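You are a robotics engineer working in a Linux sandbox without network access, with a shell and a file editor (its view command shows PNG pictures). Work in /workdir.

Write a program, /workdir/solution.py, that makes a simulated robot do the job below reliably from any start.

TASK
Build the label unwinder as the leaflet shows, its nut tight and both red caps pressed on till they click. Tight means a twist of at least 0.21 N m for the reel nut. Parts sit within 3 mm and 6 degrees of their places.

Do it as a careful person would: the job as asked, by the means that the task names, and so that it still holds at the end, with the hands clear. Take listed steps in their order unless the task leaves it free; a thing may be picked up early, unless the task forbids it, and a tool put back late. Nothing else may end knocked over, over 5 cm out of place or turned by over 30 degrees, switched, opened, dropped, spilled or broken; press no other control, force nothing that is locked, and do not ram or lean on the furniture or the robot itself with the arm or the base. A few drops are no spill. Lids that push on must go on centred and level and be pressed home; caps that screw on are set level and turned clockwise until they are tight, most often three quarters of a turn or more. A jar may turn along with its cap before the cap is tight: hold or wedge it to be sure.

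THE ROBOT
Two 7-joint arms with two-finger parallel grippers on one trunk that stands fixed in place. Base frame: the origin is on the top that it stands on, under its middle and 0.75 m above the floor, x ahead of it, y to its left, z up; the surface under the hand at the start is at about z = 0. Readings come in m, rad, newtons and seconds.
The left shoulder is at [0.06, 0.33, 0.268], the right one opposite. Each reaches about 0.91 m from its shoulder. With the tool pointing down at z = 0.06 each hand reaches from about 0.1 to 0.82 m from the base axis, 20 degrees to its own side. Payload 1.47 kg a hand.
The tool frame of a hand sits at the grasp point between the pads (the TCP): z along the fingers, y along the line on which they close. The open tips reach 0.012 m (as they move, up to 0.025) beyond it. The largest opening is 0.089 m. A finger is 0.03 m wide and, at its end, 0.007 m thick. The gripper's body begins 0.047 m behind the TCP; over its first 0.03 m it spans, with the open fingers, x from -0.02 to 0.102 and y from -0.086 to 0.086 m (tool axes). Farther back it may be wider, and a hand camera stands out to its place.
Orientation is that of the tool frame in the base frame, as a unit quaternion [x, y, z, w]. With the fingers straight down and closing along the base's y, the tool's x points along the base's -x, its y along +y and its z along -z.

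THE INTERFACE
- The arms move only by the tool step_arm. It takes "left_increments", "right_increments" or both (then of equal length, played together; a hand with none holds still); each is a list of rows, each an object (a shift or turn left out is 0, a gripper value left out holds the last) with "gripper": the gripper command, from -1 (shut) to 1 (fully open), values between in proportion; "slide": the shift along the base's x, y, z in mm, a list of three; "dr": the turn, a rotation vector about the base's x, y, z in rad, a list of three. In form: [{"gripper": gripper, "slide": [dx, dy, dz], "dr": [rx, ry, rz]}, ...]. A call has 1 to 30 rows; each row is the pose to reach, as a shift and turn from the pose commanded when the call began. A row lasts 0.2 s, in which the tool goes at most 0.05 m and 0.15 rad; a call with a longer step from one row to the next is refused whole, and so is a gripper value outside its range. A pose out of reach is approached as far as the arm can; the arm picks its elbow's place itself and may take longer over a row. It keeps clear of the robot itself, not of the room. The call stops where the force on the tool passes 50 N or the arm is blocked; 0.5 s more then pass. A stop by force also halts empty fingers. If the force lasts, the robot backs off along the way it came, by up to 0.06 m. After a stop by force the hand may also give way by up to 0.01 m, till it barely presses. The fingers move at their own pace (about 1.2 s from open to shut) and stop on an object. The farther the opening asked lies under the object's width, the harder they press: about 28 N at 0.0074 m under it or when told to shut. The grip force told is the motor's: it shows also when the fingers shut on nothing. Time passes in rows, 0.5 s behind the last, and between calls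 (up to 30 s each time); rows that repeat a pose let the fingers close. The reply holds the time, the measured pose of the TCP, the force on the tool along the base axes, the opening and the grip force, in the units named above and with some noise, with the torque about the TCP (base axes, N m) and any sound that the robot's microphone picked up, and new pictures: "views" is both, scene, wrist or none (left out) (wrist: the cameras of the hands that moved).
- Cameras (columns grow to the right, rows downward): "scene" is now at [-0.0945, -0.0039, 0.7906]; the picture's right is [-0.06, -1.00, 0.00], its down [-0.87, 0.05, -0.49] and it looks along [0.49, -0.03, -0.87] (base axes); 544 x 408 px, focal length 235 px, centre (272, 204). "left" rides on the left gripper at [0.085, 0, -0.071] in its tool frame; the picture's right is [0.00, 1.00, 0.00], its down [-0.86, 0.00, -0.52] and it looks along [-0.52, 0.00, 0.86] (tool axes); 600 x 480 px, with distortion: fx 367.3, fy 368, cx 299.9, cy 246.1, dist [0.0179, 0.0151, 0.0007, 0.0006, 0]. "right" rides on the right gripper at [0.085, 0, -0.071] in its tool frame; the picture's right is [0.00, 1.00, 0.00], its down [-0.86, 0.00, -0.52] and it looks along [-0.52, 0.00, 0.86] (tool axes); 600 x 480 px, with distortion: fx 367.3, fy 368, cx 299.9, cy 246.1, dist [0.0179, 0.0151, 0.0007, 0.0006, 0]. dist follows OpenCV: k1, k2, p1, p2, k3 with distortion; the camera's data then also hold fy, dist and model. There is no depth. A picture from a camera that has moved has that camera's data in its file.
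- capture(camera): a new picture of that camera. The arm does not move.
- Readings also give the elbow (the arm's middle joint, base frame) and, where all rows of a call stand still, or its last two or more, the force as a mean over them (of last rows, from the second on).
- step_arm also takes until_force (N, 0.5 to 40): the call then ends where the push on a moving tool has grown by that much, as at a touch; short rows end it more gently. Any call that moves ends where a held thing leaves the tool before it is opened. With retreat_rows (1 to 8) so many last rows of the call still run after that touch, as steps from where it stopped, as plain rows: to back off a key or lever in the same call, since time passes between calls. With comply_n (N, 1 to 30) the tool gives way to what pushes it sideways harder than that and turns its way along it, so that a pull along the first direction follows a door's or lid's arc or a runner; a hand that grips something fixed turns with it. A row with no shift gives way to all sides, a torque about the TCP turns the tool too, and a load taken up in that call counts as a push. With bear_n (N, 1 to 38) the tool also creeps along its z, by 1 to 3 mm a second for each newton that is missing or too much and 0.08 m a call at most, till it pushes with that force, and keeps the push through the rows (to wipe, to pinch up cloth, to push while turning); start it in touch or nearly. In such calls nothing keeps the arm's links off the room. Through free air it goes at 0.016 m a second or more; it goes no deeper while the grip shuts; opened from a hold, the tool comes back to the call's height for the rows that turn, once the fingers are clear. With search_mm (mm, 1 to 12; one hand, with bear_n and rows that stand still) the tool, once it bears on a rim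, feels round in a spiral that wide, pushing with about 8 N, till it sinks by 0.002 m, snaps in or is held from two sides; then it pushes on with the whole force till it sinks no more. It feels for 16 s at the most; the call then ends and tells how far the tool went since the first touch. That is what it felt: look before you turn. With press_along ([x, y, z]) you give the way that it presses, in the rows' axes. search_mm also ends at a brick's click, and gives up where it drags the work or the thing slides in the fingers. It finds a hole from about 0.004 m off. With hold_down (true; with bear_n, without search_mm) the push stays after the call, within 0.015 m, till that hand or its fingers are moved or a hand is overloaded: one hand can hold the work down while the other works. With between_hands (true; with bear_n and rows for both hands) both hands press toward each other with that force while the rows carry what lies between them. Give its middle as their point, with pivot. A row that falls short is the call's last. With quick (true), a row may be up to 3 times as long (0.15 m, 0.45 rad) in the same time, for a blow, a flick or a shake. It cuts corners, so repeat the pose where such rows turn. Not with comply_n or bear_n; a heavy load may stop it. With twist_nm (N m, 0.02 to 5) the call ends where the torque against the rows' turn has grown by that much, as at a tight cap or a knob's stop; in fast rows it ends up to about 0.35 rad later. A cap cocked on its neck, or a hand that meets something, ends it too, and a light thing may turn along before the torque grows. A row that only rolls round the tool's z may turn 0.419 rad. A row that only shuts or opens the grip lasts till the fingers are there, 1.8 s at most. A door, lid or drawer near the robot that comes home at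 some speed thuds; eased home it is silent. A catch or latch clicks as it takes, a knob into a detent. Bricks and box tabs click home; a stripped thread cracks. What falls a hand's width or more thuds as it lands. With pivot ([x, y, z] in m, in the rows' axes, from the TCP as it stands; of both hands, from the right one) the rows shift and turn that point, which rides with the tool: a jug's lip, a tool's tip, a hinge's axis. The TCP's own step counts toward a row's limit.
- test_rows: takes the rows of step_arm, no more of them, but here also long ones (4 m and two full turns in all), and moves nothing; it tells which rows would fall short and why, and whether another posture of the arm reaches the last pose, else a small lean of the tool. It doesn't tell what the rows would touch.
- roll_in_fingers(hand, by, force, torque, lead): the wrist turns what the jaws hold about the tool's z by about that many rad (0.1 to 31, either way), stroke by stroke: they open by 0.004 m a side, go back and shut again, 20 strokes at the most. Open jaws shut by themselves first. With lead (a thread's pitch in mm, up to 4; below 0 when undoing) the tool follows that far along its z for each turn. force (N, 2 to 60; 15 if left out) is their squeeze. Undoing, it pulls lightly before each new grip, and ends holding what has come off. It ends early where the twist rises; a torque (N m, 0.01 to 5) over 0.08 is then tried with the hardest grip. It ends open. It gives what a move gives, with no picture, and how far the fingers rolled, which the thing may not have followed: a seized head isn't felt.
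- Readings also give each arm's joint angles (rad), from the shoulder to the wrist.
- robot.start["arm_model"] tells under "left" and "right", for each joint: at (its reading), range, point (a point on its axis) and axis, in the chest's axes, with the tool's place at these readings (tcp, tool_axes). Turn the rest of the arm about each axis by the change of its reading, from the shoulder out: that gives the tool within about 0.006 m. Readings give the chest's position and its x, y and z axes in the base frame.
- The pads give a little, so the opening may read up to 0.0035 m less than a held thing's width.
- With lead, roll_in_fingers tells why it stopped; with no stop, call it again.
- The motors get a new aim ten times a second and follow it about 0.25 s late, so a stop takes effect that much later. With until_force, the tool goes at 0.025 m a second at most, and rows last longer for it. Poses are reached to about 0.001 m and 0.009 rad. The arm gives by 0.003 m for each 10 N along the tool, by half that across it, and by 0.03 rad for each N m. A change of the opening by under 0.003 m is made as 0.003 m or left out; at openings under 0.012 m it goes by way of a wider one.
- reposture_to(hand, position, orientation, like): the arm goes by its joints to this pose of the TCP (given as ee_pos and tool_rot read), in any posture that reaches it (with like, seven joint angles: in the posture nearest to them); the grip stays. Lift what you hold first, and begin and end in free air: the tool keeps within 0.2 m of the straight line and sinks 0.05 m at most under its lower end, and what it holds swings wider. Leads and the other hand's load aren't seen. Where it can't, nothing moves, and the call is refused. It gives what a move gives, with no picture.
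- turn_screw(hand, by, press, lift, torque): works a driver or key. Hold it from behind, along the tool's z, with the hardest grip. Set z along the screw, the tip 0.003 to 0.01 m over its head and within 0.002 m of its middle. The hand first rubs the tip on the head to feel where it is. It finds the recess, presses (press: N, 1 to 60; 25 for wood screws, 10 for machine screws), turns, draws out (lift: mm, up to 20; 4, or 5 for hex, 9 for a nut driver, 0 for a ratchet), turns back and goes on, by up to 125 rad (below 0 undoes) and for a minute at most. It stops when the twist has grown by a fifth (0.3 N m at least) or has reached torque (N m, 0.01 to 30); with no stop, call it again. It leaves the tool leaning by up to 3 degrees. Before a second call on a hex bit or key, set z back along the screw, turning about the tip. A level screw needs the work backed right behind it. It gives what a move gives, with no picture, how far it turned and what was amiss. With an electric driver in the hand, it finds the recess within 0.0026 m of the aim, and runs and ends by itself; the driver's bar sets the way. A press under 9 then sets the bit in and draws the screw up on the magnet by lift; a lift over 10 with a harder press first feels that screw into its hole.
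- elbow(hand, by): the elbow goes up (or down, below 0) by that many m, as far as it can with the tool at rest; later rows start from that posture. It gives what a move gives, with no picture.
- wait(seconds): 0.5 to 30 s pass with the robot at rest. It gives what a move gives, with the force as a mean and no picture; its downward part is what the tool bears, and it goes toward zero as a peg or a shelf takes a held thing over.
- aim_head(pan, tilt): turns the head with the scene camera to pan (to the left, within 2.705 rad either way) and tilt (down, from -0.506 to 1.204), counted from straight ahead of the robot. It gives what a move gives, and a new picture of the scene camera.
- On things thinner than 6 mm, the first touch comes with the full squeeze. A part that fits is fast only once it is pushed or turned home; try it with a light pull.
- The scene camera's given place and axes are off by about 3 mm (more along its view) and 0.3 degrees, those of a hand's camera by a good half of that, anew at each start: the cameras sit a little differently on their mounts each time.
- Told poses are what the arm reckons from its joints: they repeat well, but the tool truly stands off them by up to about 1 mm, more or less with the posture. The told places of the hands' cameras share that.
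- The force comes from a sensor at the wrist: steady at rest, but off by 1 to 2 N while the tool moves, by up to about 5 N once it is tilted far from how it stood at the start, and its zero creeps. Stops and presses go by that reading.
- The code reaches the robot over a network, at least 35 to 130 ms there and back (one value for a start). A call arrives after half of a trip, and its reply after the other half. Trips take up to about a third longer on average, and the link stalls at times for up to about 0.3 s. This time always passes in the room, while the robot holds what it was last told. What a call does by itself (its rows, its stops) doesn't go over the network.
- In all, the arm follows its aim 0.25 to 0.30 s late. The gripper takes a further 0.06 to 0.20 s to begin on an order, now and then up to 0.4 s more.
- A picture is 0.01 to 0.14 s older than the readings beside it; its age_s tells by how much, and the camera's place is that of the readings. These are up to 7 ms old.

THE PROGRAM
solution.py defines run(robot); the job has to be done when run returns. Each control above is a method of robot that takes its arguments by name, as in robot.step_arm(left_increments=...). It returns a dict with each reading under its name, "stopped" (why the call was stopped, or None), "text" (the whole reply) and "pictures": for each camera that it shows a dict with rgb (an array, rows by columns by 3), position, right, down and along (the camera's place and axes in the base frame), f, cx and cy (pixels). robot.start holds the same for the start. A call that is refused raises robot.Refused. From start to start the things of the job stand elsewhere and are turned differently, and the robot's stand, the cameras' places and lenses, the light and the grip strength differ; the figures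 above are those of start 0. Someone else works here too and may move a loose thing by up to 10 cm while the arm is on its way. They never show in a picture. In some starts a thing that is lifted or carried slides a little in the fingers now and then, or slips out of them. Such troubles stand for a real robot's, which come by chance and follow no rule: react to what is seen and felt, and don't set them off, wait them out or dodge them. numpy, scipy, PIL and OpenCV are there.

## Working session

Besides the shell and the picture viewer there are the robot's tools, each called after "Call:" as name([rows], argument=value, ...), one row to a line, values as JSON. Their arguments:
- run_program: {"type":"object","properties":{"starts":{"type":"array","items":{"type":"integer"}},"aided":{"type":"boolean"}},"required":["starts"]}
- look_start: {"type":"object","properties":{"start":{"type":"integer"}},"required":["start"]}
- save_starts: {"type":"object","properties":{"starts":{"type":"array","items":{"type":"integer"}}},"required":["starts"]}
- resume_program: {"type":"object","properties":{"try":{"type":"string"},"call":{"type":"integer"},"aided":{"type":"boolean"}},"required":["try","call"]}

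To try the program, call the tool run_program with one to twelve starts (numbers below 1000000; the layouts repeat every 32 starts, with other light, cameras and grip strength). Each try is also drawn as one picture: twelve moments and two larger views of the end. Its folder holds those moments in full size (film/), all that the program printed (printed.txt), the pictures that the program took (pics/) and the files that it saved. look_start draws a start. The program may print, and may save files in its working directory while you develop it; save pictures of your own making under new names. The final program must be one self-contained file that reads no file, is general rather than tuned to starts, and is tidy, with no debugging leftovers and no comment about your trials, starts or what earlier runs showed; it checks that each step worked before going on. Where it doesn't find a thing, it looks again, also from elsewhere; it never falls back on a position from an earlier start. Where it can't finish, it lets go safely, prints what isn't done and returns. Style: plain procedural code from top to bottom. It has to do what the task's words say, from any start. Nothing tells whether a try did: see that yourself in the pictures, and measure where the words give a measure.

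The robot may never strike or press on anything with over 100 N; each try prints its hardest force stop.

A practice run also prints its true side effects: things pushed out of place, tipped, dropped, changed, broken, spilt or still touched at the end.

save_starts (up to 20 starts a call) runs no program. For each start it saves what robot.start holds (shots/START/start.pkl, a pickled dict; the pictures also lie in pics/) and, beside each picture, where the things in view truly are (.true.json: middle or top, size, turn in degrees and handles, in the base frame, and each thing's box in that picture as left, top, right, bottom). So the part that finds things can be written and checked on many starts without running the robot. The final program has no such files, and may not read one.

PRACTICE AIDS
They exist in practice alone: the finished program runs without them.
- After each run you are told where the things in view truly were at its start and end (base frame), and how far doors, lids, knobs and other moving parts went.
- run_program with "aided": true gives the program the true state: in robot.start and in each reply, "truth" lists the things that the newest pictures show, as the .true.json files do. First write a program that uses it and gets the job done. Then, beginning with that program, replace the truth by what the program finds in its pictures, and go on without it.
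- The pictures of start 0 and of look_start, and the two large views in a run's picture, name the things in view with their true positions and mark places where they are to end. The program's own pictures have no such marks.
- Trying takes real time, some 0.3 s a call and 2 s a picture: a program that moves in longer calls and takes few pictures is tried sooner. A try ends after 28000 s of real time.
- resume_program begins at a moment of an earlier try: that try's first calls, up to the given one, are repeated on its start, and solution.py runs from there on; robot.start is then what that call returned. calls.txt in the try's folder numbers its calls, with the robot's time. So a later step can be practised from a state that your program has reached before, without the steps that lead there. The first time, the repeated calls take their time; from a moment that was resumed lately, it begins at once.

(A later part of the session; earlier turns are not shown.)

```bash
cd /workdir && ls && wc -l src/*.py
```

```text
__pycache__
a.png
b.png
ba.py
base0.py
build.sh
cache.py
collect.py
colstat.py
dev.py
dims.py
dv.py
e1.py
e2.py
e3.py
e3x.py
ed.py
exp.sh
exp1.py
exp2.py
expbase.py
inject.py
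kin.py
lay.py
lay0.png
lay1.png
mont.py
o1.txt
o2.txt
pics
q1.py
q2.py
q3.py
q4.py
q5.py
q6.py
r1.py
r2.py
r3.py
r4.py
r5.py
r6.py
r7.py
rect.py
resume.py
runs
shots
sm.py
solution.py
src
src_v018
start0
t1.py
t2.py
t3.py
t4.py
t5.py
t5.py.new
t6.py
t7.py
t8.py
t9.py
tab.py
th1.py
trk.py
  120 src/a_basic.py
  115 src/b_shapes.py
  136 src/c_kin.py
  115 src/d_move.py
  275 src/e_see.py
  185 src/f_find.py
  169 src/g_look.py
  235 src/h_plan.py
  338 src/i_work.py
 1688 total
```

```bash
cd /workdir && cat src/a_basic.py src/b_shapes.py src/c_kin.py
```

```text
"""Builds the label unwinder: bush, disc, roll, disc, nut, two rollers, two caps and the peel plate."""
import functools

import cv2
import numpy as np
from scipy.spatial.transform import Rotation

HANDS = ("left", "right")
UP = np.array([0.0, 0.0, 1.0])

# What is known at the moment: the robot, its last readings and the things found so far.
state = {}


class Trouble(Exception):
    """Something did not work, and may be tried again."""


class Failure(Exception):
    """The job cannot be finished."""


# ---------------------------------------------------------------- geometry

def unit(v):
    v = np.asarray(v, float)
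    return v / np.maximum(np.linalg.norm(v, axis=-1, keepdims=True), 1e-12)


def length(v):
    return np.linalg.norm(v, axis=-1)


def turn(vector):
    return Rotation.from_rotvec(vector).as_matrix()


def turn_between(start, end):
    return Rotation.from_matrix(end @ np.swapaxes(start, -1, -2)).as_rotvec()


def wrap(angle):
    return (angle + np.pi) % (2 * np.pi) - np.pi


def heading(angle):
    return np.stack([np.cos(angle), np.sin(angle), np.zeros_like(angle)], -1)


def bearing(v):
    return np.arctan2(v[..., 1], v[..., 0])


def apply(matrices, vectors):
    return np.einsum("...ij,...j->...i", matrices, vectors)


def hand_frame(yaw, lean=0.0):
    """The tool pointing down with its camera towards yaw; a positive lean raises the camera's side."""
    side = heading(yaw)
    x = np.cos(lean) * side + np.sin(lean) * UP
    z = np.sin(lean) * side - np.cos(lean) * UP
    return np.column_stack([x, np.cross(z, x), z])


def frame_along(axis):
    """A frame whose z is the axis and whose y is level (or a frame for each row of axes)."""
    z = unit(axis)
    y = heading(bearing(z) + np.pi / 2)
    return np.stack([np.cross(y, z), y, z], -1)


def box(low, high):
    low, high = np.array(low, float), np.array(high, float)
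    return dict(centre=(low + high) / 2, frame=np.eye(3), half=(high - low) / 2, round=False)


def drum(radius, low, high, x=0.0, y=0.0):
    return dict(box([x - radius, y - radius, low], [x + radius, y + radius, high]), round=True)


def rod(start, end, radius):
    start, end = np.array(start, float), np.array(end, float)
    half = np.array([radius, radius, length(end - start) / 2])
    return dict(centre=(start + end) / 2, frame=frame_along(end - start), half=half, round=True)


def placed(solids, place, frame):
    return [dict(s, centre=place + frame @ s["centre"], frame=frame @ s["frame"]) for s in solids]


def distance_to(points, solids):
    """The distance of each point from the nearest solid, negative inside."""
    nearest = np.full(points.shape[:-1], 1.0)
    for solid in solids:
        local = np.abs((points - solid["centre"]) @ solid["frame"])
        if solid["round"]:
            local = np.stack([np.hypot(local[..., 0], local[..., 1]), local[..., 2]], -1) - solid["half"][1:]
        else:
            local = local - solid["half"]
        nearest = np.minimum(nearest, length(np.maximum(local, 0)) + np.minimum(local.max(-1), 0))
    return nearest


def hidden(eye, points, solids, shrink=0.0003):
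    """Whether a solid stands between the eye and each point."""
    blocked = np.zeros(np.broadcast_shapes(np.shape(eye), points.shape)[:-1], bool)
    for solid in solids:
        half = solid["half"] - shrink
        start = (eye - solid["centre"]) @ solid["frame"]
        ray = (points - eye) @ solid["frame"] + 1e-12
        first, second = (-half - start) / ray, (half - start) / ray
        enter, leave = np.minimum(first, second).max(-1), np.maximum(first, second).min(-1)
        if solid["round"]:
            a = np.sum(ray[..., :2] ** 2, -1)
            b = np.sum(ray[..., :2] * start[..., :2], -1)
            root = np.sqrt(np.maximum(b * b - a * (np.sum(start[..., :2] ** 2, -1) - half[0] ** 2), 0))
            enter, leave = np.maximum(enter, (-b - root) / a), np.minimum(leave, (-b + root) / a)
        blocked |= (enter < leave) & (enter < 1) & (leave > 0)
    return blocked


# ---------------------------------------------------------------- the things of the job (m, in their own axes)

BOARD_TOP = 0.008
BASE_TOP = 0.016
SPINDLE = np.array([-0.050, 0.0, 0.108])
PINS = np.array([[0.060, -0.022, 0.082], [0.035, 0.032, 0.082]])
SLOT = np.array([0.100, 0.029, 0.034])
PLATE_IN_RACK = np.array([0.060, 0.040, 0.038])
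LEAFLET_SLOPE = np.arctan2(0.265, 0.185)

BOARDS = ("reel board", "guide board")

SHAPES = {
    "bush": [drum(0.016, -0.006, 0.006)],
    "disc": [drum(0.048, -0.0105, -0.0075), drum(0.012, -0.0075, 0.0105)],
    "roll": [drum(0.028, -0.021, 0.021)],
    "nut": [drum(0.0095, -0.008, -0.003), drum(0.0138, -0.003, 0.008)],
    "roller": [drum(0.010, -0.0275, 0.0275)],
    "cap": [drum(0.008, -0.008, 0.006)],
    "plate": [box([-0.0017, -0.0217, -0.030], [0.0017, 0.0217, 0.0297])],
    "base": [box([-0.115, -0.065, 0.0075], [0.115, 0.065, 0.0145]),
             drum(0.0039, BASE_TOP, 0.1073, *SPINDLE[:2]), drum(0.0031, 0.1073, SPINDLE[2], *SPINDLE[:2]),
             drum(0.0029, BASE_TOP, 0.081, *PINS[0, :2]), drum(0.0029, BASE_TOP, 0.081, *PINS[1, :2]),
             box(SLOT - [0.0077, 0.0268, SLOT[2] - BASE_TOP], SLOT + [0.0077, 0.0268, 0])],
    "reel board": [box([-0.120, -0.095, 0], [0.120, 0.095, BOARD_TOP])],
    "guide board": [box([-0.090, -0.075, 0], [0.090, 0.075, BOARD_TOP]),
                    drum(0.0024, BOARD_TOP, 0.024, -0.055, 0.040), drum(0.0024, BOARD_TOP, 0.024, 0.0, 0.040),
                    box([0.0514, 0.0123, BOARD_TOP], [0.0568, 0.0677, 0.0218]),
                    box([0.0632, 0.0123, BOARD_TOP], [0.0686, 0.0677, 0.0218])],
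    "leaflet": placed([box([-0.21, 0, -0.16], [0.21, 0.32, 0])], 0.0055 * UP, turn([LEAFLET_SLOPE, 0, 0])),
}

# Edges that lie within a face: bores, the roll's core and the slots.
OPENINGS = {
    "bush": [drum(0.0044, z, z) for z in (-0.006, 0.006)],
    "disc": [drum(0.0044, z, z) for z in (-0.0105, 0.0105)],
    "roll": [drum(0.0126, z, z) for z in (-0.021, 0.021)],
    "nut": [drum(0.0041, z, z) for z in (-0.008, 0.008)],
    "roller": [drum(0.0034, z, z) for z in (-0.0275, 0.0275)],
    "cap": [drum(0.003, -0.008, -0.008)],
    "base": [box(SLOT - [0.00265, 0.0226, 0], SLOT + [0.00265, 0.0226, 0])],
}

TABLE = box([-2, -2, -1], [2, 2, 0])
SLAB = box([-0.115, -0.065, 0], [0.115, 0.065, BASE_TOP])
SHOULDERS = {"left": np.array([0.06, 0.33, 0.268]), "right": np.array([0.06, -0.33, 0.268])}
HEAD = box([-0.17, -0.07, 0.70], [-0.05, 0.07, 0.85])
TRUNK = [drum(0.053, 0, 0.08), box([-0.11, -0.026, 0.075], [0.072, 0.026, 0.11]),
         rod([0, 0, 0.11], [-0.107, 0, 0.70], 0.022),
         drum(0.065, 0, 0.30, *SHOULDERS["left"][:2]), drum(0.065, 0, 0.30, *SHOULDERS["right"][:2])]


def thing(kind, place, frame, **more):
    return dict(kind=kind, place=np.array(place, float), frame=frame, **more)


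def body(item):
    return placed(SHAPES[item["kind"]], item["place"], item["frame"])


def point_of(item, local):
    return item["place"] + item["frame"] @ local


def known(kind):
    return [item for item in state["things"] if item["kind"] == kind]


def others(skip):
    return [item for item in state["things"] if not any(item is other for other in skip)]


def bodies(skip=()):
    return [solid for item in others(skip) for solid in body(item)]


def within(solids, middle, radius):
    return [solid for solid in solids if distance_to(middle, [solid]) < radius]


def covers(skip, middle, radius):
    """The solids round a place that may stand in front of something: all but the flat boards."""
    standing = [solid for item in others(skip) for solid in body(item)[item["kind"] in BOARDS:]]
    return within(standing + TRUNK, middle, radius)


def floors(skip=()):
    """The flat things that parts rest on: the table, the boards, the base's slab and level discs."""
    flat = [item for item in others(skip) if item["kind"] in BOARDS + ("disc",) and item["frame"][2, 2] > 0.999]
    slabs = [placed([SLAB], base["place"], base["frame"])[0] for base in known("base")]
    return [TABLE] + slabs + [body(item)[0] for item in flat]


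def top_of(solid):
    return solid["centre"][2] + solid["half"][2]


def ground(points, skip=()):
    """The height of the uppermost flat thing at each point's place."""
    return np.max([top_of(solid) * (distance_to(points * [1, 1, 0] + solid["centre"] * UP, [solid]) < 0)
                   for solid in floors(skip)], 0)


def walls():
    """The room closes in behind the leaflet and to the right of the work."""
    for leaflet in known("leaflet"):
        def local(point):
            return (point - leaflet["place"]) @ leaflet["frame"]
        back = max(0.17, local(SHOULDERS["left"])[1] + 0.125)
        right = max([local(SHOULDERS["right"])[0] + 0.24] + [local(t["place"])[0] + 0.13 for t in state["things"]])
        return placed([box([-2, back, 0], [2, 2, 2]), box([right, -2, 0], [2, 2, 2])],
                      leaflet["place"], leaflet["frame"])
    return []


# ---------------------------------------------------------------- the arms as a model

PARKED = np.array([0.6, -0.18, 0.0, 0.7, 0.0, np.pi - 0.52])


def chain(hand, joints):
    """For rows of joint angles: the TCP, the tool's axes, and each joint's point and axis."""
    model = state["arm_model"][hand]
    joints = np.atleast_2d(joints)
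    rot = np.tile(np.eye(3), (len(joints), 1, 1))
    shift = np.tile(state["chest"], (len(joints), 1))
    points, axes = [], []
    for point, axis, change in zip(np.array(model["point"]), unit(model["axis"]), (joints - model["at"]).T):
        points.append(rot @ point + shift)
        axes.append(rot @ axis)
        rot = rot @ turn(change[:, None] * axis)
        shift = points[-1] - rot @ point
    tool_axes = Rotation.from_matrix(np.array(model["tool_axes"]).T).as_matrix()
    return rot @ model["tcp"] + shift, rot @ tool_axes, np.stack(points, 1), np.stack(axes, 1)


def converge(hand, joints, places, frames, rounds, free=np.ones(7)):
    """Least-change joint steps towards the poses, as the arm itself takes them. Also gives the miss."""
    joints = np.array(np.atleast_2d(joints), float)
    for _ in range(rounds):
        tcp, rot, points, axes = chain(hand, joints)
        miss = np.concatenate([places - tcp, turn_between(rot, frames)], 1)
        jacobian = np.concatenate([np.cross(axes, tcp[:, None] - points), axes], 2) * free[:, None]
        normal = np.swapaxes(jacobian, 1, 2) @ jacobian + 1e-5 * np.eye(6)
        step = (jacobian @ np.linalg.solve(normal, miss[..., None]))[..., 0]
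        joints += step / np.maximum(1, np.abs(step).max(1, keepdims=True) / 0.4)
    return joints, length(miss)


def elbow_up(hand, places, frames):
    """Joint angles with the elbow on top for each pose; nan where there are none."""
    places = np.atleast_2d(places)
    frames = np.reshape(frames, (-1, 3, 3))
    _, _, points, axes = chain(hand, np.zeros(7))
    joints = np.tile([0.0, 0.0, 0.0, 2.0, 0.0, np.pi - 2.0, 0.0], (len(places), 1))
    joints[:, 0] = bearing(places - 0.25 * frames[:, :, 2] - points[0, 0]) * axes[0, 0, 2]
    _, rot, _, axes = chain(hand, joints)
    joints[:, 6] = np.sum(turn_between(rot, frames) * axes[:, 6], 1)
    joints, miss = converge(hand, joints, places, frames, 14, np.array([1, 1, 0, 1, 1, 1, 1.0]))
    joints[:, 6] = wrap(joints[:, 6])
    joints[miss > 1e-3] = np.nan
    return joints


def comfortable(joints, wrist_room=0.0):
    """Postures well inside the joints' ranges, where the elbow has no cause to swing out."""
    low = np.array([-2.8, -1.25, -2.8, 0.65, -2.6, 0.15, -2.85 + wrist_room])
    high = np.array([2.8, 1.7, 2.8, 3.07, 2.6, 2.9, 2.85 - wrist_room])
    return np.all((joints > low) & (joints < high), -1)


def tip_reach(opening):
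    """How far the fingertips stand out beyond the TCP; they move on an arc."""
    return np.sqrt(0.055 ** 2 - (opening / 2 - 0.010) ** 2) - 0.030


def hand_balls(opening):
    """The hand as balls in the tool's axes: rows of x, y, z and radius."""
    tip, half = tip_reach(opening), opening / 2
    finger = [[x, half + 0.0035, tip - z, 0.0035] for x in np.linspace(-0.0115, 0.0115, 5) for z in (0.0035, 0.0085)]
    finger += [[x, half + y, tip - 0.001, 0.001] for x in (-0.014, 0.014) for y in (0.001, 0.006)]
    finger += [[x, half + 0.007, tip - z, 0.007] for x in (-0.008, 0, 0.008) for z in (0.016, 0.024, 0.032, 0.040)]
    knuckle = np.array([0, half + 0.012, tip - 0.053, 0.015])
    link = np.array([0, 0.038 + 0.82 * half, -0.054 - 0.7 * half, 0.015])
    finger += [knuckle, (knuckle + link) / 2, link, [0, 0.033, -0.069, 0.022], [0, 0.016, -0.10, 0.04]]
    middle = [[0, 0, -0.069, 0.022], [0.04, 0, -0.072, 0.024], [0.08, 0, -0.074, 0.026],
              [0, 0, -0.14, 0.05], [0, 0, -0.19, 0.05], [0, 0, -0.247, 0.055]]
    return np.vstack([finger, np.array(finger) * [1, -1, 1, 1], middle])


@functools.cache
def skin(kind):
    """Points on the outside of a part, in its own axes."""
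    points = []
    for solid in SHAPES[kind]:
        if solid["round"]:
            ring = heading(np.linspace(0, 2 * np.pi, 8 + int(solid["half"][0] / 0.002), endpoint=False))
        else:
            ring = np.array([[x, y, 0] for x in (-1, 1) for y in np.linspace(-1, 1, 5)])
        for level in np.linspace(-1, 1, 2 + int(solid["half"][2] / 0.006)):
            points.append(solid["centre"] + (ring + level * UP) * solid["half"])
    return np.vstack(points)


def load_balls(load):
    """A held part, whose place and frame are given in the tool's axes, as balls without size."""
    points = load["place"] + skin(load["kind"]) @ load["frame"].T
    return np.column_stack([points, np.zeros(len(points))])


def carried_balls(hand):
    balls = hand_balls(state["reading"][hand + "_opening"])
    load = state["load"][hand]
    return np.vstack([balls, load_balls(load)]) if load else balls


def balls_gap(places, frames, balls, solids):
    centres = places[..., None, :] + balls[:, :3] @ np.swapaxes(frames, -1, -2)
    return (distance_to(centres, solids) - balls[:, 3]).min(-1)


def other_arm(hand, joints):
    """The arm on the other side as solids, when it stands at these joint angles."""
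    tcp, rot, points, _ = (value[0] for value in chain(HANDS[hand == "left"], joints))
    return [rod(points[1], points[3], 0.09), rod(points[3], points[5], 0.09), rod(tcp - 0.28 * rot[:, 2], tcp, 0.09)]


def obstacles(hand, skip=()):
    """All that this hand must keep off: the table, the things, the walls, the trunk and the parked other arm."""
    return [TABLE] + bodies(skip) + walls() + TRUNK + [HEAD] + other_arm(hand, np.append(PARKED, 0))


def arm_gap(hand, joints, balls, solids):
    """The least distance of arm, hand and load from the solids, for each row of joint angles."""
    tcp, rot, points, _ = chain(hand, joints)
    elbow, wrist = points[:, 3], points[:, 5]
    links = np.stack([elbow + share * (wrist - elbow) for share in (0, 0.25, 0.5, 0.75, 1)], 1)
    gap = (distance_to(links, solids) - [0.10, 0.10, 0.085, 0.07, 0.065]).min(-1)
    return np.minimum(gap, balls_gap(tcp, rot, balls, solids))


def postures(hand, places, frames, balls, solids, wrist_room=0.0):
    """The elbow-up posture for each pose and its gap from the solids; the gap is -1 where there is none."""
    joints = elbow_up(hand, places, frames)
    gaps = np.full(len(joints), -1.0)
    fine = comfortable(joints, wrist_room)
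    if fine.any():
        gaps[fine] = arm_gap(hand, joints[fine], balls, solids)
    return joints, gaps
```

```bash
cd /workdir && cat src/d_move.py src/e_see.py
```

```text
# ---------------------------------------------------------------- moving

FULL_OPENING = 0.0887
# The arms travel over this layer, in which something may stand that they do not know of.
CLUTTER = box([-2, -2, -1], [2, 2, 0.05])


def command(name, **arguments):
    try:
        reply = getattr(state["robot"], name)(**arguments)
    except state["robot"].Refused as refusal:
        raise Trouble(f"{name} was refused ({refusal})") from refusal
    if "left_ee_pos" in reply:
        state["reading"] = reply
    state["clicked"] |= any(sound in str(reply.get("heard")) for sound in ("snap", "click"))
    return reply


def joints_of(hand):
    return np.array(state["reading"][hand + "_joint angles"])


def pose_of(hand):
    reading = state["reading"]
    return np.array(reading[hand + "_ee_pos"]), Rotation.from_quat(reading[hand + "_tool_rot"]).as_matrix()


def opening_of(hand):
    return state["reading"][hand + "_opening"]


def play(hand, rows, **options):
    return command("step_arm", **{hand + "_increments": rows}, **options)


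def shift(hand, offset, spin=(0, 0, 0), step=0.03, rest=0, **options):
    """Moves the tool by an offset and a turn, in rows of at most `step`, with some rows at rest behind them."""
    count = int(np.clip(np.ceil(max(length(offset) / step, length(spin) / 0.12)), 1, 30 - rest))
    shares = np.minimum(np.arange(1, count + rest + 1) / count, 1)
    rows = [dict(slide=(1000 * share * np.array(offset)).tolist(), dr=(share * np.array(spin)).tolist())
            for share in shares]
    return play(hand, rows, **options)


def glide(hand, place, frame, **options):
    """Moves the tool straight to a pose."""
    now, facing = pose_of(hand)
    return shift(hand, place - now, turn_between(facing, frame), **options)


def set_opening(hand, opening):
    return play(hand, [dict(gripper=float(np.clip(2 * opening / FULL_OPENING - 1, -1, 1)))])


def raised(hand, joints, height):
    tcp, rot, _, _ = chain(hand, joints)
    return converge(hand, joints, tcp + max(0, height - tcp[0, 2]) * UP, rot, 8)[0][0]


def keeps_off(hand, path, solids):
    """Whether a path of postures stays clear of the solids or, near its ends, at least draws away from them."""
    tcp, gaps = chain(hand, path)[0], arm_gap(hand, path, carried_balls(hand), solids)
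    leeway = np.minimum(gaps[0] + 0.2 * length(tcp - tcp[0]), gaps[-1] + 0.2 * length(tcp - tcp[-1]))
    return np.all(gaps > np.minimum(leeway - 0.003, 0.02))


def route(hand, goal):
    """Postures to pass through on the way to the goal, so that nothing is touched; None if there is no way."""
    start = joints_of(hand)
    solids = obstacles(hand) + other_arm(hand, joints_of(HANDS[hand == "left"]))
    top = chain(hand, np.array([start, goal]))[0][:, 2].max()
    ways = [[]]
    for height in (top + 0.001, top + 0.05, 0.2, 0.27, 0.35):
        over_start, over_goal = raised(hand, start, height), raised(hand, goal, height)
        ways += [[over_start], [over_goal], [over_start, over_goal]]
    over_start, over_goal = raised(hand, start, 0.25), raised(hand, goal, 0.25)
    for middle in ([0.6, -0.2, 0, 2.1, 0, np.pi - 1.9], [0.1, -0.2, 0, 2.1, 0, np.pi - 1.9], PARKED):
        middle = np.append(middle, (start[6] + goal[6]) / 2)
        ways += [[middle], [over_start, middle], [middle, over_goal], [over_start, middle, over_goal]]
    for way in ways:
        stops = [start] + way + [goal]
        path = np.vstack([np.linspace(a, b, 4 + int(np.abs(b - a).max() / 0.04)) for a, b in zip(stops, stops[1:])])
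        if all(map(comfortable, way)) and keeps_off(hand, path, [CLUTTER]) and keeps_off(hand, path, solids):
            return way + [goal]
    return None


def swing(hand, goal):
    """Goes by the joints straight to a posture, in two halves if the tool's path bulges."""
    start = joints_of(hand)
    tcp, rot, _, _ = chain(hand, np.linspace(start, goal, 9))
    if np.abs(goal - start).max() < 0.01:
        return
    if length(tcp - np.linspace(tcp[0], tcp[-1], 9)).max() > 0.15 or tcp[:, 2].min() < tcp[[0, -1], 2].min() - 0.035:
        swing(hand, (start + goal) / 2)
    reply = command("reposture_to", hand=hand, position=tcp[-1].tolist(),
                    orientation=Rotation.from_matrix(rot[-1]).as_quat().tolist(), like=goal.tolist())
    if reply["stopped"] or length(pose_of(hand)[0] - tcp[-1]) > 0.01:
        raise Trouble(f"the {hand} arm did not get through: {reply['stopped']}")


def travel(hand, goal):
    way = route(hand, goal)
    if way is None:
        raise Trouble(f"no clear way for the {hand} arm")
    for stop in way:
        swing(hand, stop)


def park(hand):
    """Folds the arm upright, out of the other arm's way and out of the head's view."""
    if np.abs(joints_of(hand)[:6] - PARKED).max() > 0.15:
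        travel(hand, np.append(PARKED, np.clip(joints_of(hand)[6], -2.7, 2.7)))


# ---------------------------------------------------------------- pictures and their colours

def project(picture, points):
    """The pixels at which points show, and their depths."""
    local = (points - picture["position"]) @ picture["axes"]
    depth = np.maximum(local[..., 2], 0.005)
    return local[..., :2] / depth[..., None] * picture["f"] + picture["centre"], depth


def rays(picture, stride):
    """The direction of sight for every so many pixels."""
    rows, columns = picture["clear"].shape
    pixels = np.stack(np.meshgrid(np.arange(stride // 2, columns, stride), np.arange(stride // 2, rows, stride)), -1)
    flat = (pixels - picture["centre"]) / picture["f"]
    return np.concatenate([flat, np.ones_like(flat[..., :1])], -1) @ picture["axes"].T


def on_table(picture, stride):
    sight = rays(picture, stride)
    return picture["position"] - sight * picture["position"][2] / np.minimum(sight[..., 2:], -0.05)


def sample(image, pixels):
    flat = pixels.reshape(-1, pixels.shape[-2], 2).astype(np.float32)
    values = np.concatenate([cv2.remap(image, flat[i:i + 30000], None, cv2.INTER_LINEAR)
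                             for i in range(0, len(flat), 30000)])
    return values.reshape(pixels.shape[:-1] + image.shape[2:])


def mount(picture):
    """Sets the camera's place from the told one and what is known of its mount."""
    picture["position"] = picture["told"] + picture["axes"] @ state["mount"].get(picture["camera"], np.zeros(3))


def table_colour(picture, chroma):
    """The table's colour as this camera shows it; all other colours are judged against it."""
    ground = on_table(picture, 4)
    values = chroma[2::4, 2::4][(picture["clear"][2::4, 2::4] > 0) & (length(ground - [0.3, -0.05, 0]) < 0.45)]
    colour = state["table colour"].get(picture["camera"])
    if colour is None:
        counts, reds, blues = np.histogram2d(*values.T, 50, [(-0.3, 0.1), (-0.2, 0.2)])
        peak = np.unravel_index(cv2.GaussianBlur(counts, (0, 0), 1.2).argmax(), counts.shape)
        colour = state["table colour"][picture["camera"]] = np.array([reds[peak[0]], blues[peak[1]]]) + 0.004
    for _ in range(3):
        close = values[length(values - colour) < 0.03]
        colour = (close.sum(0) + 300 * colour) / (len(close) + 300)
    return colour


def develop(camera, raw):
    """Makes a camera's picture ready for measuring: no distortion, the hand masked, colours balanced."""
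    rgb = raw["rgb"].astype(np.float32)
    lens = np.array([[raw["f"], 0, raw["cx"]], [0, raw.get("fy", raw["f"]), raw["cy"]], [0, 0, 1]])
    plain = np.array([[raw["f"], 0, raw["cx"]], [0, raw["f"], raw["cy"]], [0, 0, 1]])
    maps = cv2.initUndistortRectifyMap(lens, np.array(raw.get("dist", np.zeros(5)), float), None, plain,
                                       rgb.shape[1::-1], cv2.CV_32FC1)
    rgb = cv2.remap(rgb, *maps, cv2.INTER_CUBIC, borderMode=cv2.BORDER_REPLICATE).clip(0, 255)
    axes = Rotation.from_matrix(np.column_stack([raw["right"], raw["down"], raw["along"]])).as_matrix()
    picture = dict(camera=camera, told=np.array(raw["position"]), axes=axes, f=raw["f"], lens=plain, maps={},
                   centre=plain[:2, 2], rgb=cv2.GaussianBlur(rgb, (0, 0), 0.7), clear=np.zeros(rgb.shape[:2], np.float32))
    mount(picture)
    picture["clear"][4:-4, 4:-4] = 1
    if camera in HANDS:
        tcp, frame = pose_of(camera)
        picture["tool"] = (tcp, frame)
        balls = hand_balls(opening_of(camera))
        balls = balls[balls[:, 2] > -0.06]
        for pixel, depth, radius in zip(*project(picture, tcp + balls[:, :3] @ frame.T), balls[:, 3]):
            cv2.circle(picture["clear"], pixel.round().astype(int).tolist(),
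                       int((radius + 0.003) / depth * picture["f"]), 0, -1)
        if state["load"][camera]:
            pixels = project(picture, tcp + load_balls(state["load"][camera])[:, :3] @ frame.T)[0]
            hull = cv2.convexHull(pixels.round().astype(np.int32))
            cv2.fillConvexPoly(picture["clear"], hull, 0)
            cv2.polylines(picture["clear"], [hull], True, 0, 16)
    logs = np.log(cv2.GaussianBlur(rgb, (0, 0), 1.3 if camera in HANDS else 0.7) + 4)
    chroma = logs[..., [0, 2]] - logs[..., [1]]
    picture.update(light=logs.mean(2), chroma=(chroma - table_colour(picture, chroma)).astype(np.float32))
    return picture


def ramp(values, low, high):
    return np.clip((values - low) / (high - low), 0, 1)


def likeness(picture, material):
    """For each pixel, from 0 to 1, how much it looks like the material."""
    if material not in picture["maps"]:
        red, blue = picture["chroma"][..., 0], picture["chroma"][..., 1]

        def near(red_there, blue_there, radius):
            return ramp(np.hypot(red - red_there, blue - blue_there), 1.8 * radius, radius)

        def darker(radius):
            size = 2 * int(radius * picture["f"] / picture["position"][2]) + 1
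            return cv2.morphologyEx(picture["light"], cv2.MORPH_BLACKHAT, np.ones((size, size), np.uint8))

        if material == "table":
            value = near(0, 0, 0.03)
        elif material == "wood":
            value = near(0.25, -0.29, 0.08)
        elif material == "grey":
            value = near(0.035, 0.075, 0.032)
        elif material == "white":
            value = np.maximum(near(0.09, -0.055, 0.038), near(0.13, -0.13, 0.038))
        elif material == "red":
            value = ramp(red, 0.38, 0.58) * ramp(blue + 0.6 * red, -0.1, 0.05)
        elif material == "teal":
            value = ramp(red, -0.08, -0.2)
        elif material == "brass":
            value = ramp(blue, -0.42, -0.58) * ramp(red + 0.5 * blue, 0.2, 0.1)
        elif material == "hole":
            value = ramp(darker(0.006), 0.25, 0.55)
        else:
            value = np.maximum(ramp(darker(0.022), 0.15, 0.35) * near(0.07, 0.03, 0.11), near(0.08, 0.04, 0.022))
        picture["maps"][material] = value.astype(np.float32)
    return picture["maps"][material]


def open_view(picture, solids):
    """The pixels that show neither the hand nor one of the solids."""
    covered = hidden(picture["position"], on_table(picture, 4), solids, -0.004)
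    return picture["clear"] * cv2.resize((~covered).astype(np.float32), picture["clear"].shape[::-1])


# ---------------------------------------------------------------- rough search by colour

def layers(pictures, masks, material, corner, size, step, heights):
    """For level planes over the table: how much each spot looks like the material, as a mean of the pictures."""
    total, weight = np.zeros((2, len(heights), size, size), np.float32)
    for picture, mask in zip(pictures, masks):
        both = np.dstack([likeness(picture, material) * mask, mask])
        for i, height in enumerate(heights):
            plane = np.column_stack([[0, step, 0], [step, 0, 0], corner + height * UP - picture["position"]])
            warped = cv2.warpPerspective(both, picture["lens"] @ picture["axes"].T @ plane, (size, size),
                                         flags=cv2.INTER_LINEAR | cv2.WARP_INVERSE_MAP)
            total[i] += warped[..., 0]
            weight[i] += warped[..., 1]
    return (total + 0.002) / (weight + 0.01)


def sweep(pictures, masks, marks, poses, middle, radius, step):
    """Slides a pattern over the table within `radius` of the middle, once for each pose (height, frame).

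    The marks are groups (material, points, weight). Gives the places tried and a score for each pose and place."""
    reach = max(length(points).max() for _, points, _ in marks)
    rim, span = int(reach / step) + 2, 2 * int(radius / step) + 1
    corner = (middle - step * (rim + span // 2)) * [1, 1, 0]
    scores = np.zeros((len(poses), span, span), np.float32)
    for material, points, weight in marks:
        cells = np.round(np.array([points @ frame.T + height * UP for height, frame in poses]) / step).astype(int)
        levels, index = np.unique(cells[..., 2], return_inverse=True)
        volume = layers(pictures, masks, material, corner, span + 2 * rim, step, levels * step) * (weight / len(points))
        for score, spots, planes in zip(scores, cells + rim, index.reshape(len(poses), -1)):
            for (x, y, _), plane in zip(spots, planes):
                score += volume[plane, x:x + span, y:y + span]
    grid = np.stack(np.meshgrid(np.arange(span), np.arange(span), [0], indexing="ij"), -1)[:, :, 0]
    return corner + step * (grid + [rim, rim, 0]), scores


# ---------------------------------------------------------------- exact fit by edges

@functools.cache
def sharp_edges(kind):
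    """Points on the rims and edges of a shape, with the direction of the edge at each."""
    points, tangents = [], []
    for solid in SHAPES[kind] + OPENINGS.get(kind, []):
        half = solid["half"]
        sides = (-1, 1) if half[2] else (0,)
        if solid["round"]:
            angles = np.linspace(0, 2 * np.pi, 16 if half[0] < 0.006 else 48, endpoint=False)
            edges = [(heading(angles) + side * UP, heading(angles + np.pi / 2)) for side in sides]
        else:
            edges = []
            for axis in np.flatnonzero(half):
                along = np.eye(3)[axis]
                shares = np.linspace(-1, 1, 26 if half[axis] > 0.018 else 6)[1:-1, None]
                corners = {tuple([x, y, z] * (1 - along)) for x in (-1, 1) for y in (-1, 1) for z in sides}
                edges += [(corner + shares * along, np.tile(along, (len(shares), 1))) for corner in sorted(corners)]
        points += [solid["centre"] + (line * half) @ solid["frame"].T for line, _ in edges]
        tangents += [direction @ solid["frame"].T for _, direction in edges]
    return np.vstack(points), np.vstack(tangents)


def visible_edges(kind, eyes):
    """For each eye, given in the shape's axes: edge points, their directions, and which of them it sees."""
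    points, tangents = ([np.broadcast_to(values, (len(eyes),) + values.shape)] for values in sharp_edges(kind))
    for solid in SHAPES[kind]:
        if solid["round"]:
            radius, _, half = solid["half"]
            towards = eyes - solid["centre"]
            spread = np.arccos(np.minimum(1, radius / length(towards[:, :2])))
            levels = np.linspace(-half, half, 18 if half > 0.012 else 7 if half > 0.003 else 3)[1:-1, None] * UP
            for side in (-1, 1):
                points.append(solid["centre"] + radius * heading(bearing(towards) + side * spread)[:, None] + levels)
                tangents.append(np.broadcast_to(UP, points[-1].shape))
    points = np.concatenate(points, 1)
    return points, np.concatenate(tangents, 1), ~hidden(eyes[:, None], points, SHAPES[kind])


def match_edges(kind, places, frames, picture, reach, occluders):
    """Looks, for each pose, across every visible edge for the nearest clear step in the picture.

    Gives the edge points, how each one's pixel moves with it, its distance from the step (px),
    the step's strength from 0 to 1, and which points could be judged at all."""
    eye = picture["position"]
    points, tangents, seen = visible_edges(kind, apply(np.swapaxes(frames, 1, 2), eye - places))
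    points = places[:, None] + points @ np.swapaxes(frames, 1, 2)
    pixels, depth = project(picture, points)
    seen &= sample(picture["clear"], pixels) > 0.99
    seen[seen] = ~hidden(eye, points[seen], occluders)
    gradient, miss, strength = np.zeros(points.shape), np.zeros(seen.shape), np.zeros(seen.shape)
    if seen.any():
        along = unit(project(picture, points + 0.0005 * tangents @ np.swapaxes(frames, 1, 2))[0] - pixels)[seen]
        across, pixels = along[:, ::-1] * [1, -1], pixels[seen]
        pace = max(1, reach / 5)
        offsets = pace * np.arange(-np.ceil(reach / pace) - 2, np.ceil(reach / pace) + 3)
        line = pixels[:, None] + offsets[:, None] * across[:, None]
        profile = sum(sample(picture["rgb"], line + aside * along[:, None]) for aside in (-1.2, 0, 1.2)) / 3
        steps = length(profile[:, 2:] - profile[:, :-2]) / (profile.mean((1, 2))[:, None] + 25)
        before, here, after = steps[:, :-2], steps[:, 1:-1], steps[:, 2:]
        clear = ((here >= before) & (here > after)) * here ** 2 / (here ** 2 + (0.07 * pace ** 2) ** 2)
        best = np.arange(len(here)), (clear * np.exp(-(offsets[2:-2] / reach) ** 2)).argmax(1)
        bend = np.minimum(before[best] - 2 * here[best] + after[best], -1e-6)
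        miss[seen] = offsets[2:-2][best[1]] + pace * np.clip(0.5 * (before[best] - after[best]) / bend, -0.5, 0.5)
        strength[seen] = clear[best]
        inward = -np.sum(across * (pixels - picture["centre"]), 1, keepdims=True)
        gradient[seen] = np.hstack([picture["f"] * across, inward]) @ picture["axes"].T / depth[seen, None]
    return points, gradient, miss, strength, seen


def fit(kind, places, frames, pictures, leeway, occluders, reaches, nudges=0.0, enough=0.14):
    """Draws each pose, from a start that is nudged off it, onto the edges in the pictures.

    Leeway and nudges are six numbers: a shift and a turn. Each picture may be off by a little of its own.
    Gives the new places and frames and, from 0 to 1, how well the pictures bear out each pose;
    that takes at least the share `enough` of its edges in view."""
    places, first = np.reshape(places, (-1, 3)), np.reshape(frames, (-1, 3, 3))
    stiffness = 3 / np.square(list(leeway) + [0.0005] * 3 * len(pictures))
    change = np.zeros((len(places), len(stiffness)))
    change[:, :6] = nudges
    for reach in reaches:
        frames = turn(change[:, 3:6]) @ first
        normal, pull = np.tile(np.diag(stiffness), (len(places), 1, 1)), -stiffness * change
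        found = tried = 0
        for i, picture in enumerate(pictures):
            own = slice(6 + 3 * i, 9 + 3 * i)
            middles = places + change[:, :3] + change[:, own]
            points, gradient, miss, strength, seen = match_edges(kind, middles, frames, picture, reach, occluders)
            rows = np.zeros(seen.shape + stiffness.shape)
            rows[..., :3] = rows[..., own] = gradient
            rows[..., 3:6] = np.cross(points - middles[:, None], gradient)
            weighted = np.swapaxes(rows * (strength / (1 + (miss / max(0.7, reach / 2)) ** 2))[..., None], 1, 2)
            normal += weighted @ rows
            pull += apply(weighted, miss)
            found, tried = found + np.sum(strength * np.exp(-(miss / 1.2) ** 2), 1), tried + seen.sum(1)
        change += np.linalg.solve(normal, pull[..., None])[..., 0]
    shifts = change[:, :3] + change[:, 6:].reshape(len(places), -1, 3).mean(1)
    return places + shifts, turn(change[:, 3:6]) @ first, found / np.maximum(tried, enough * seen.shape[1])


def scatter(spread, count):
    """Nudges of up to `spread`; the first is none."""
    return np.random.default_rng(0).uniform(-1, 1, (count, 6)) * spread * (np.arange(count) > 0)[:, None]


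def settle(item, pictures, leeway, spread, occluders, turns=(0,), count=12):
    """Fits a thing from many starts round its supposed pose, and gives it with the pose that suits best."""
    frames = np.repeat(item["frame"] @ turn(np.outer(turns, UP)), count, 0)
    places, frames, support = fit(item["kind"], [item["place"]] * len(frames), frames, pictures, leeway, occluders,
                                  (8, 6, 4, 3, 2, 1.5, 1.5, 1.5), np.tile(scatter(spread, count), (len(turns), 1)))
    best = support.argmax()
    return dict(item, place=places[best], frame=frames[best], support=float(support[best]))
```

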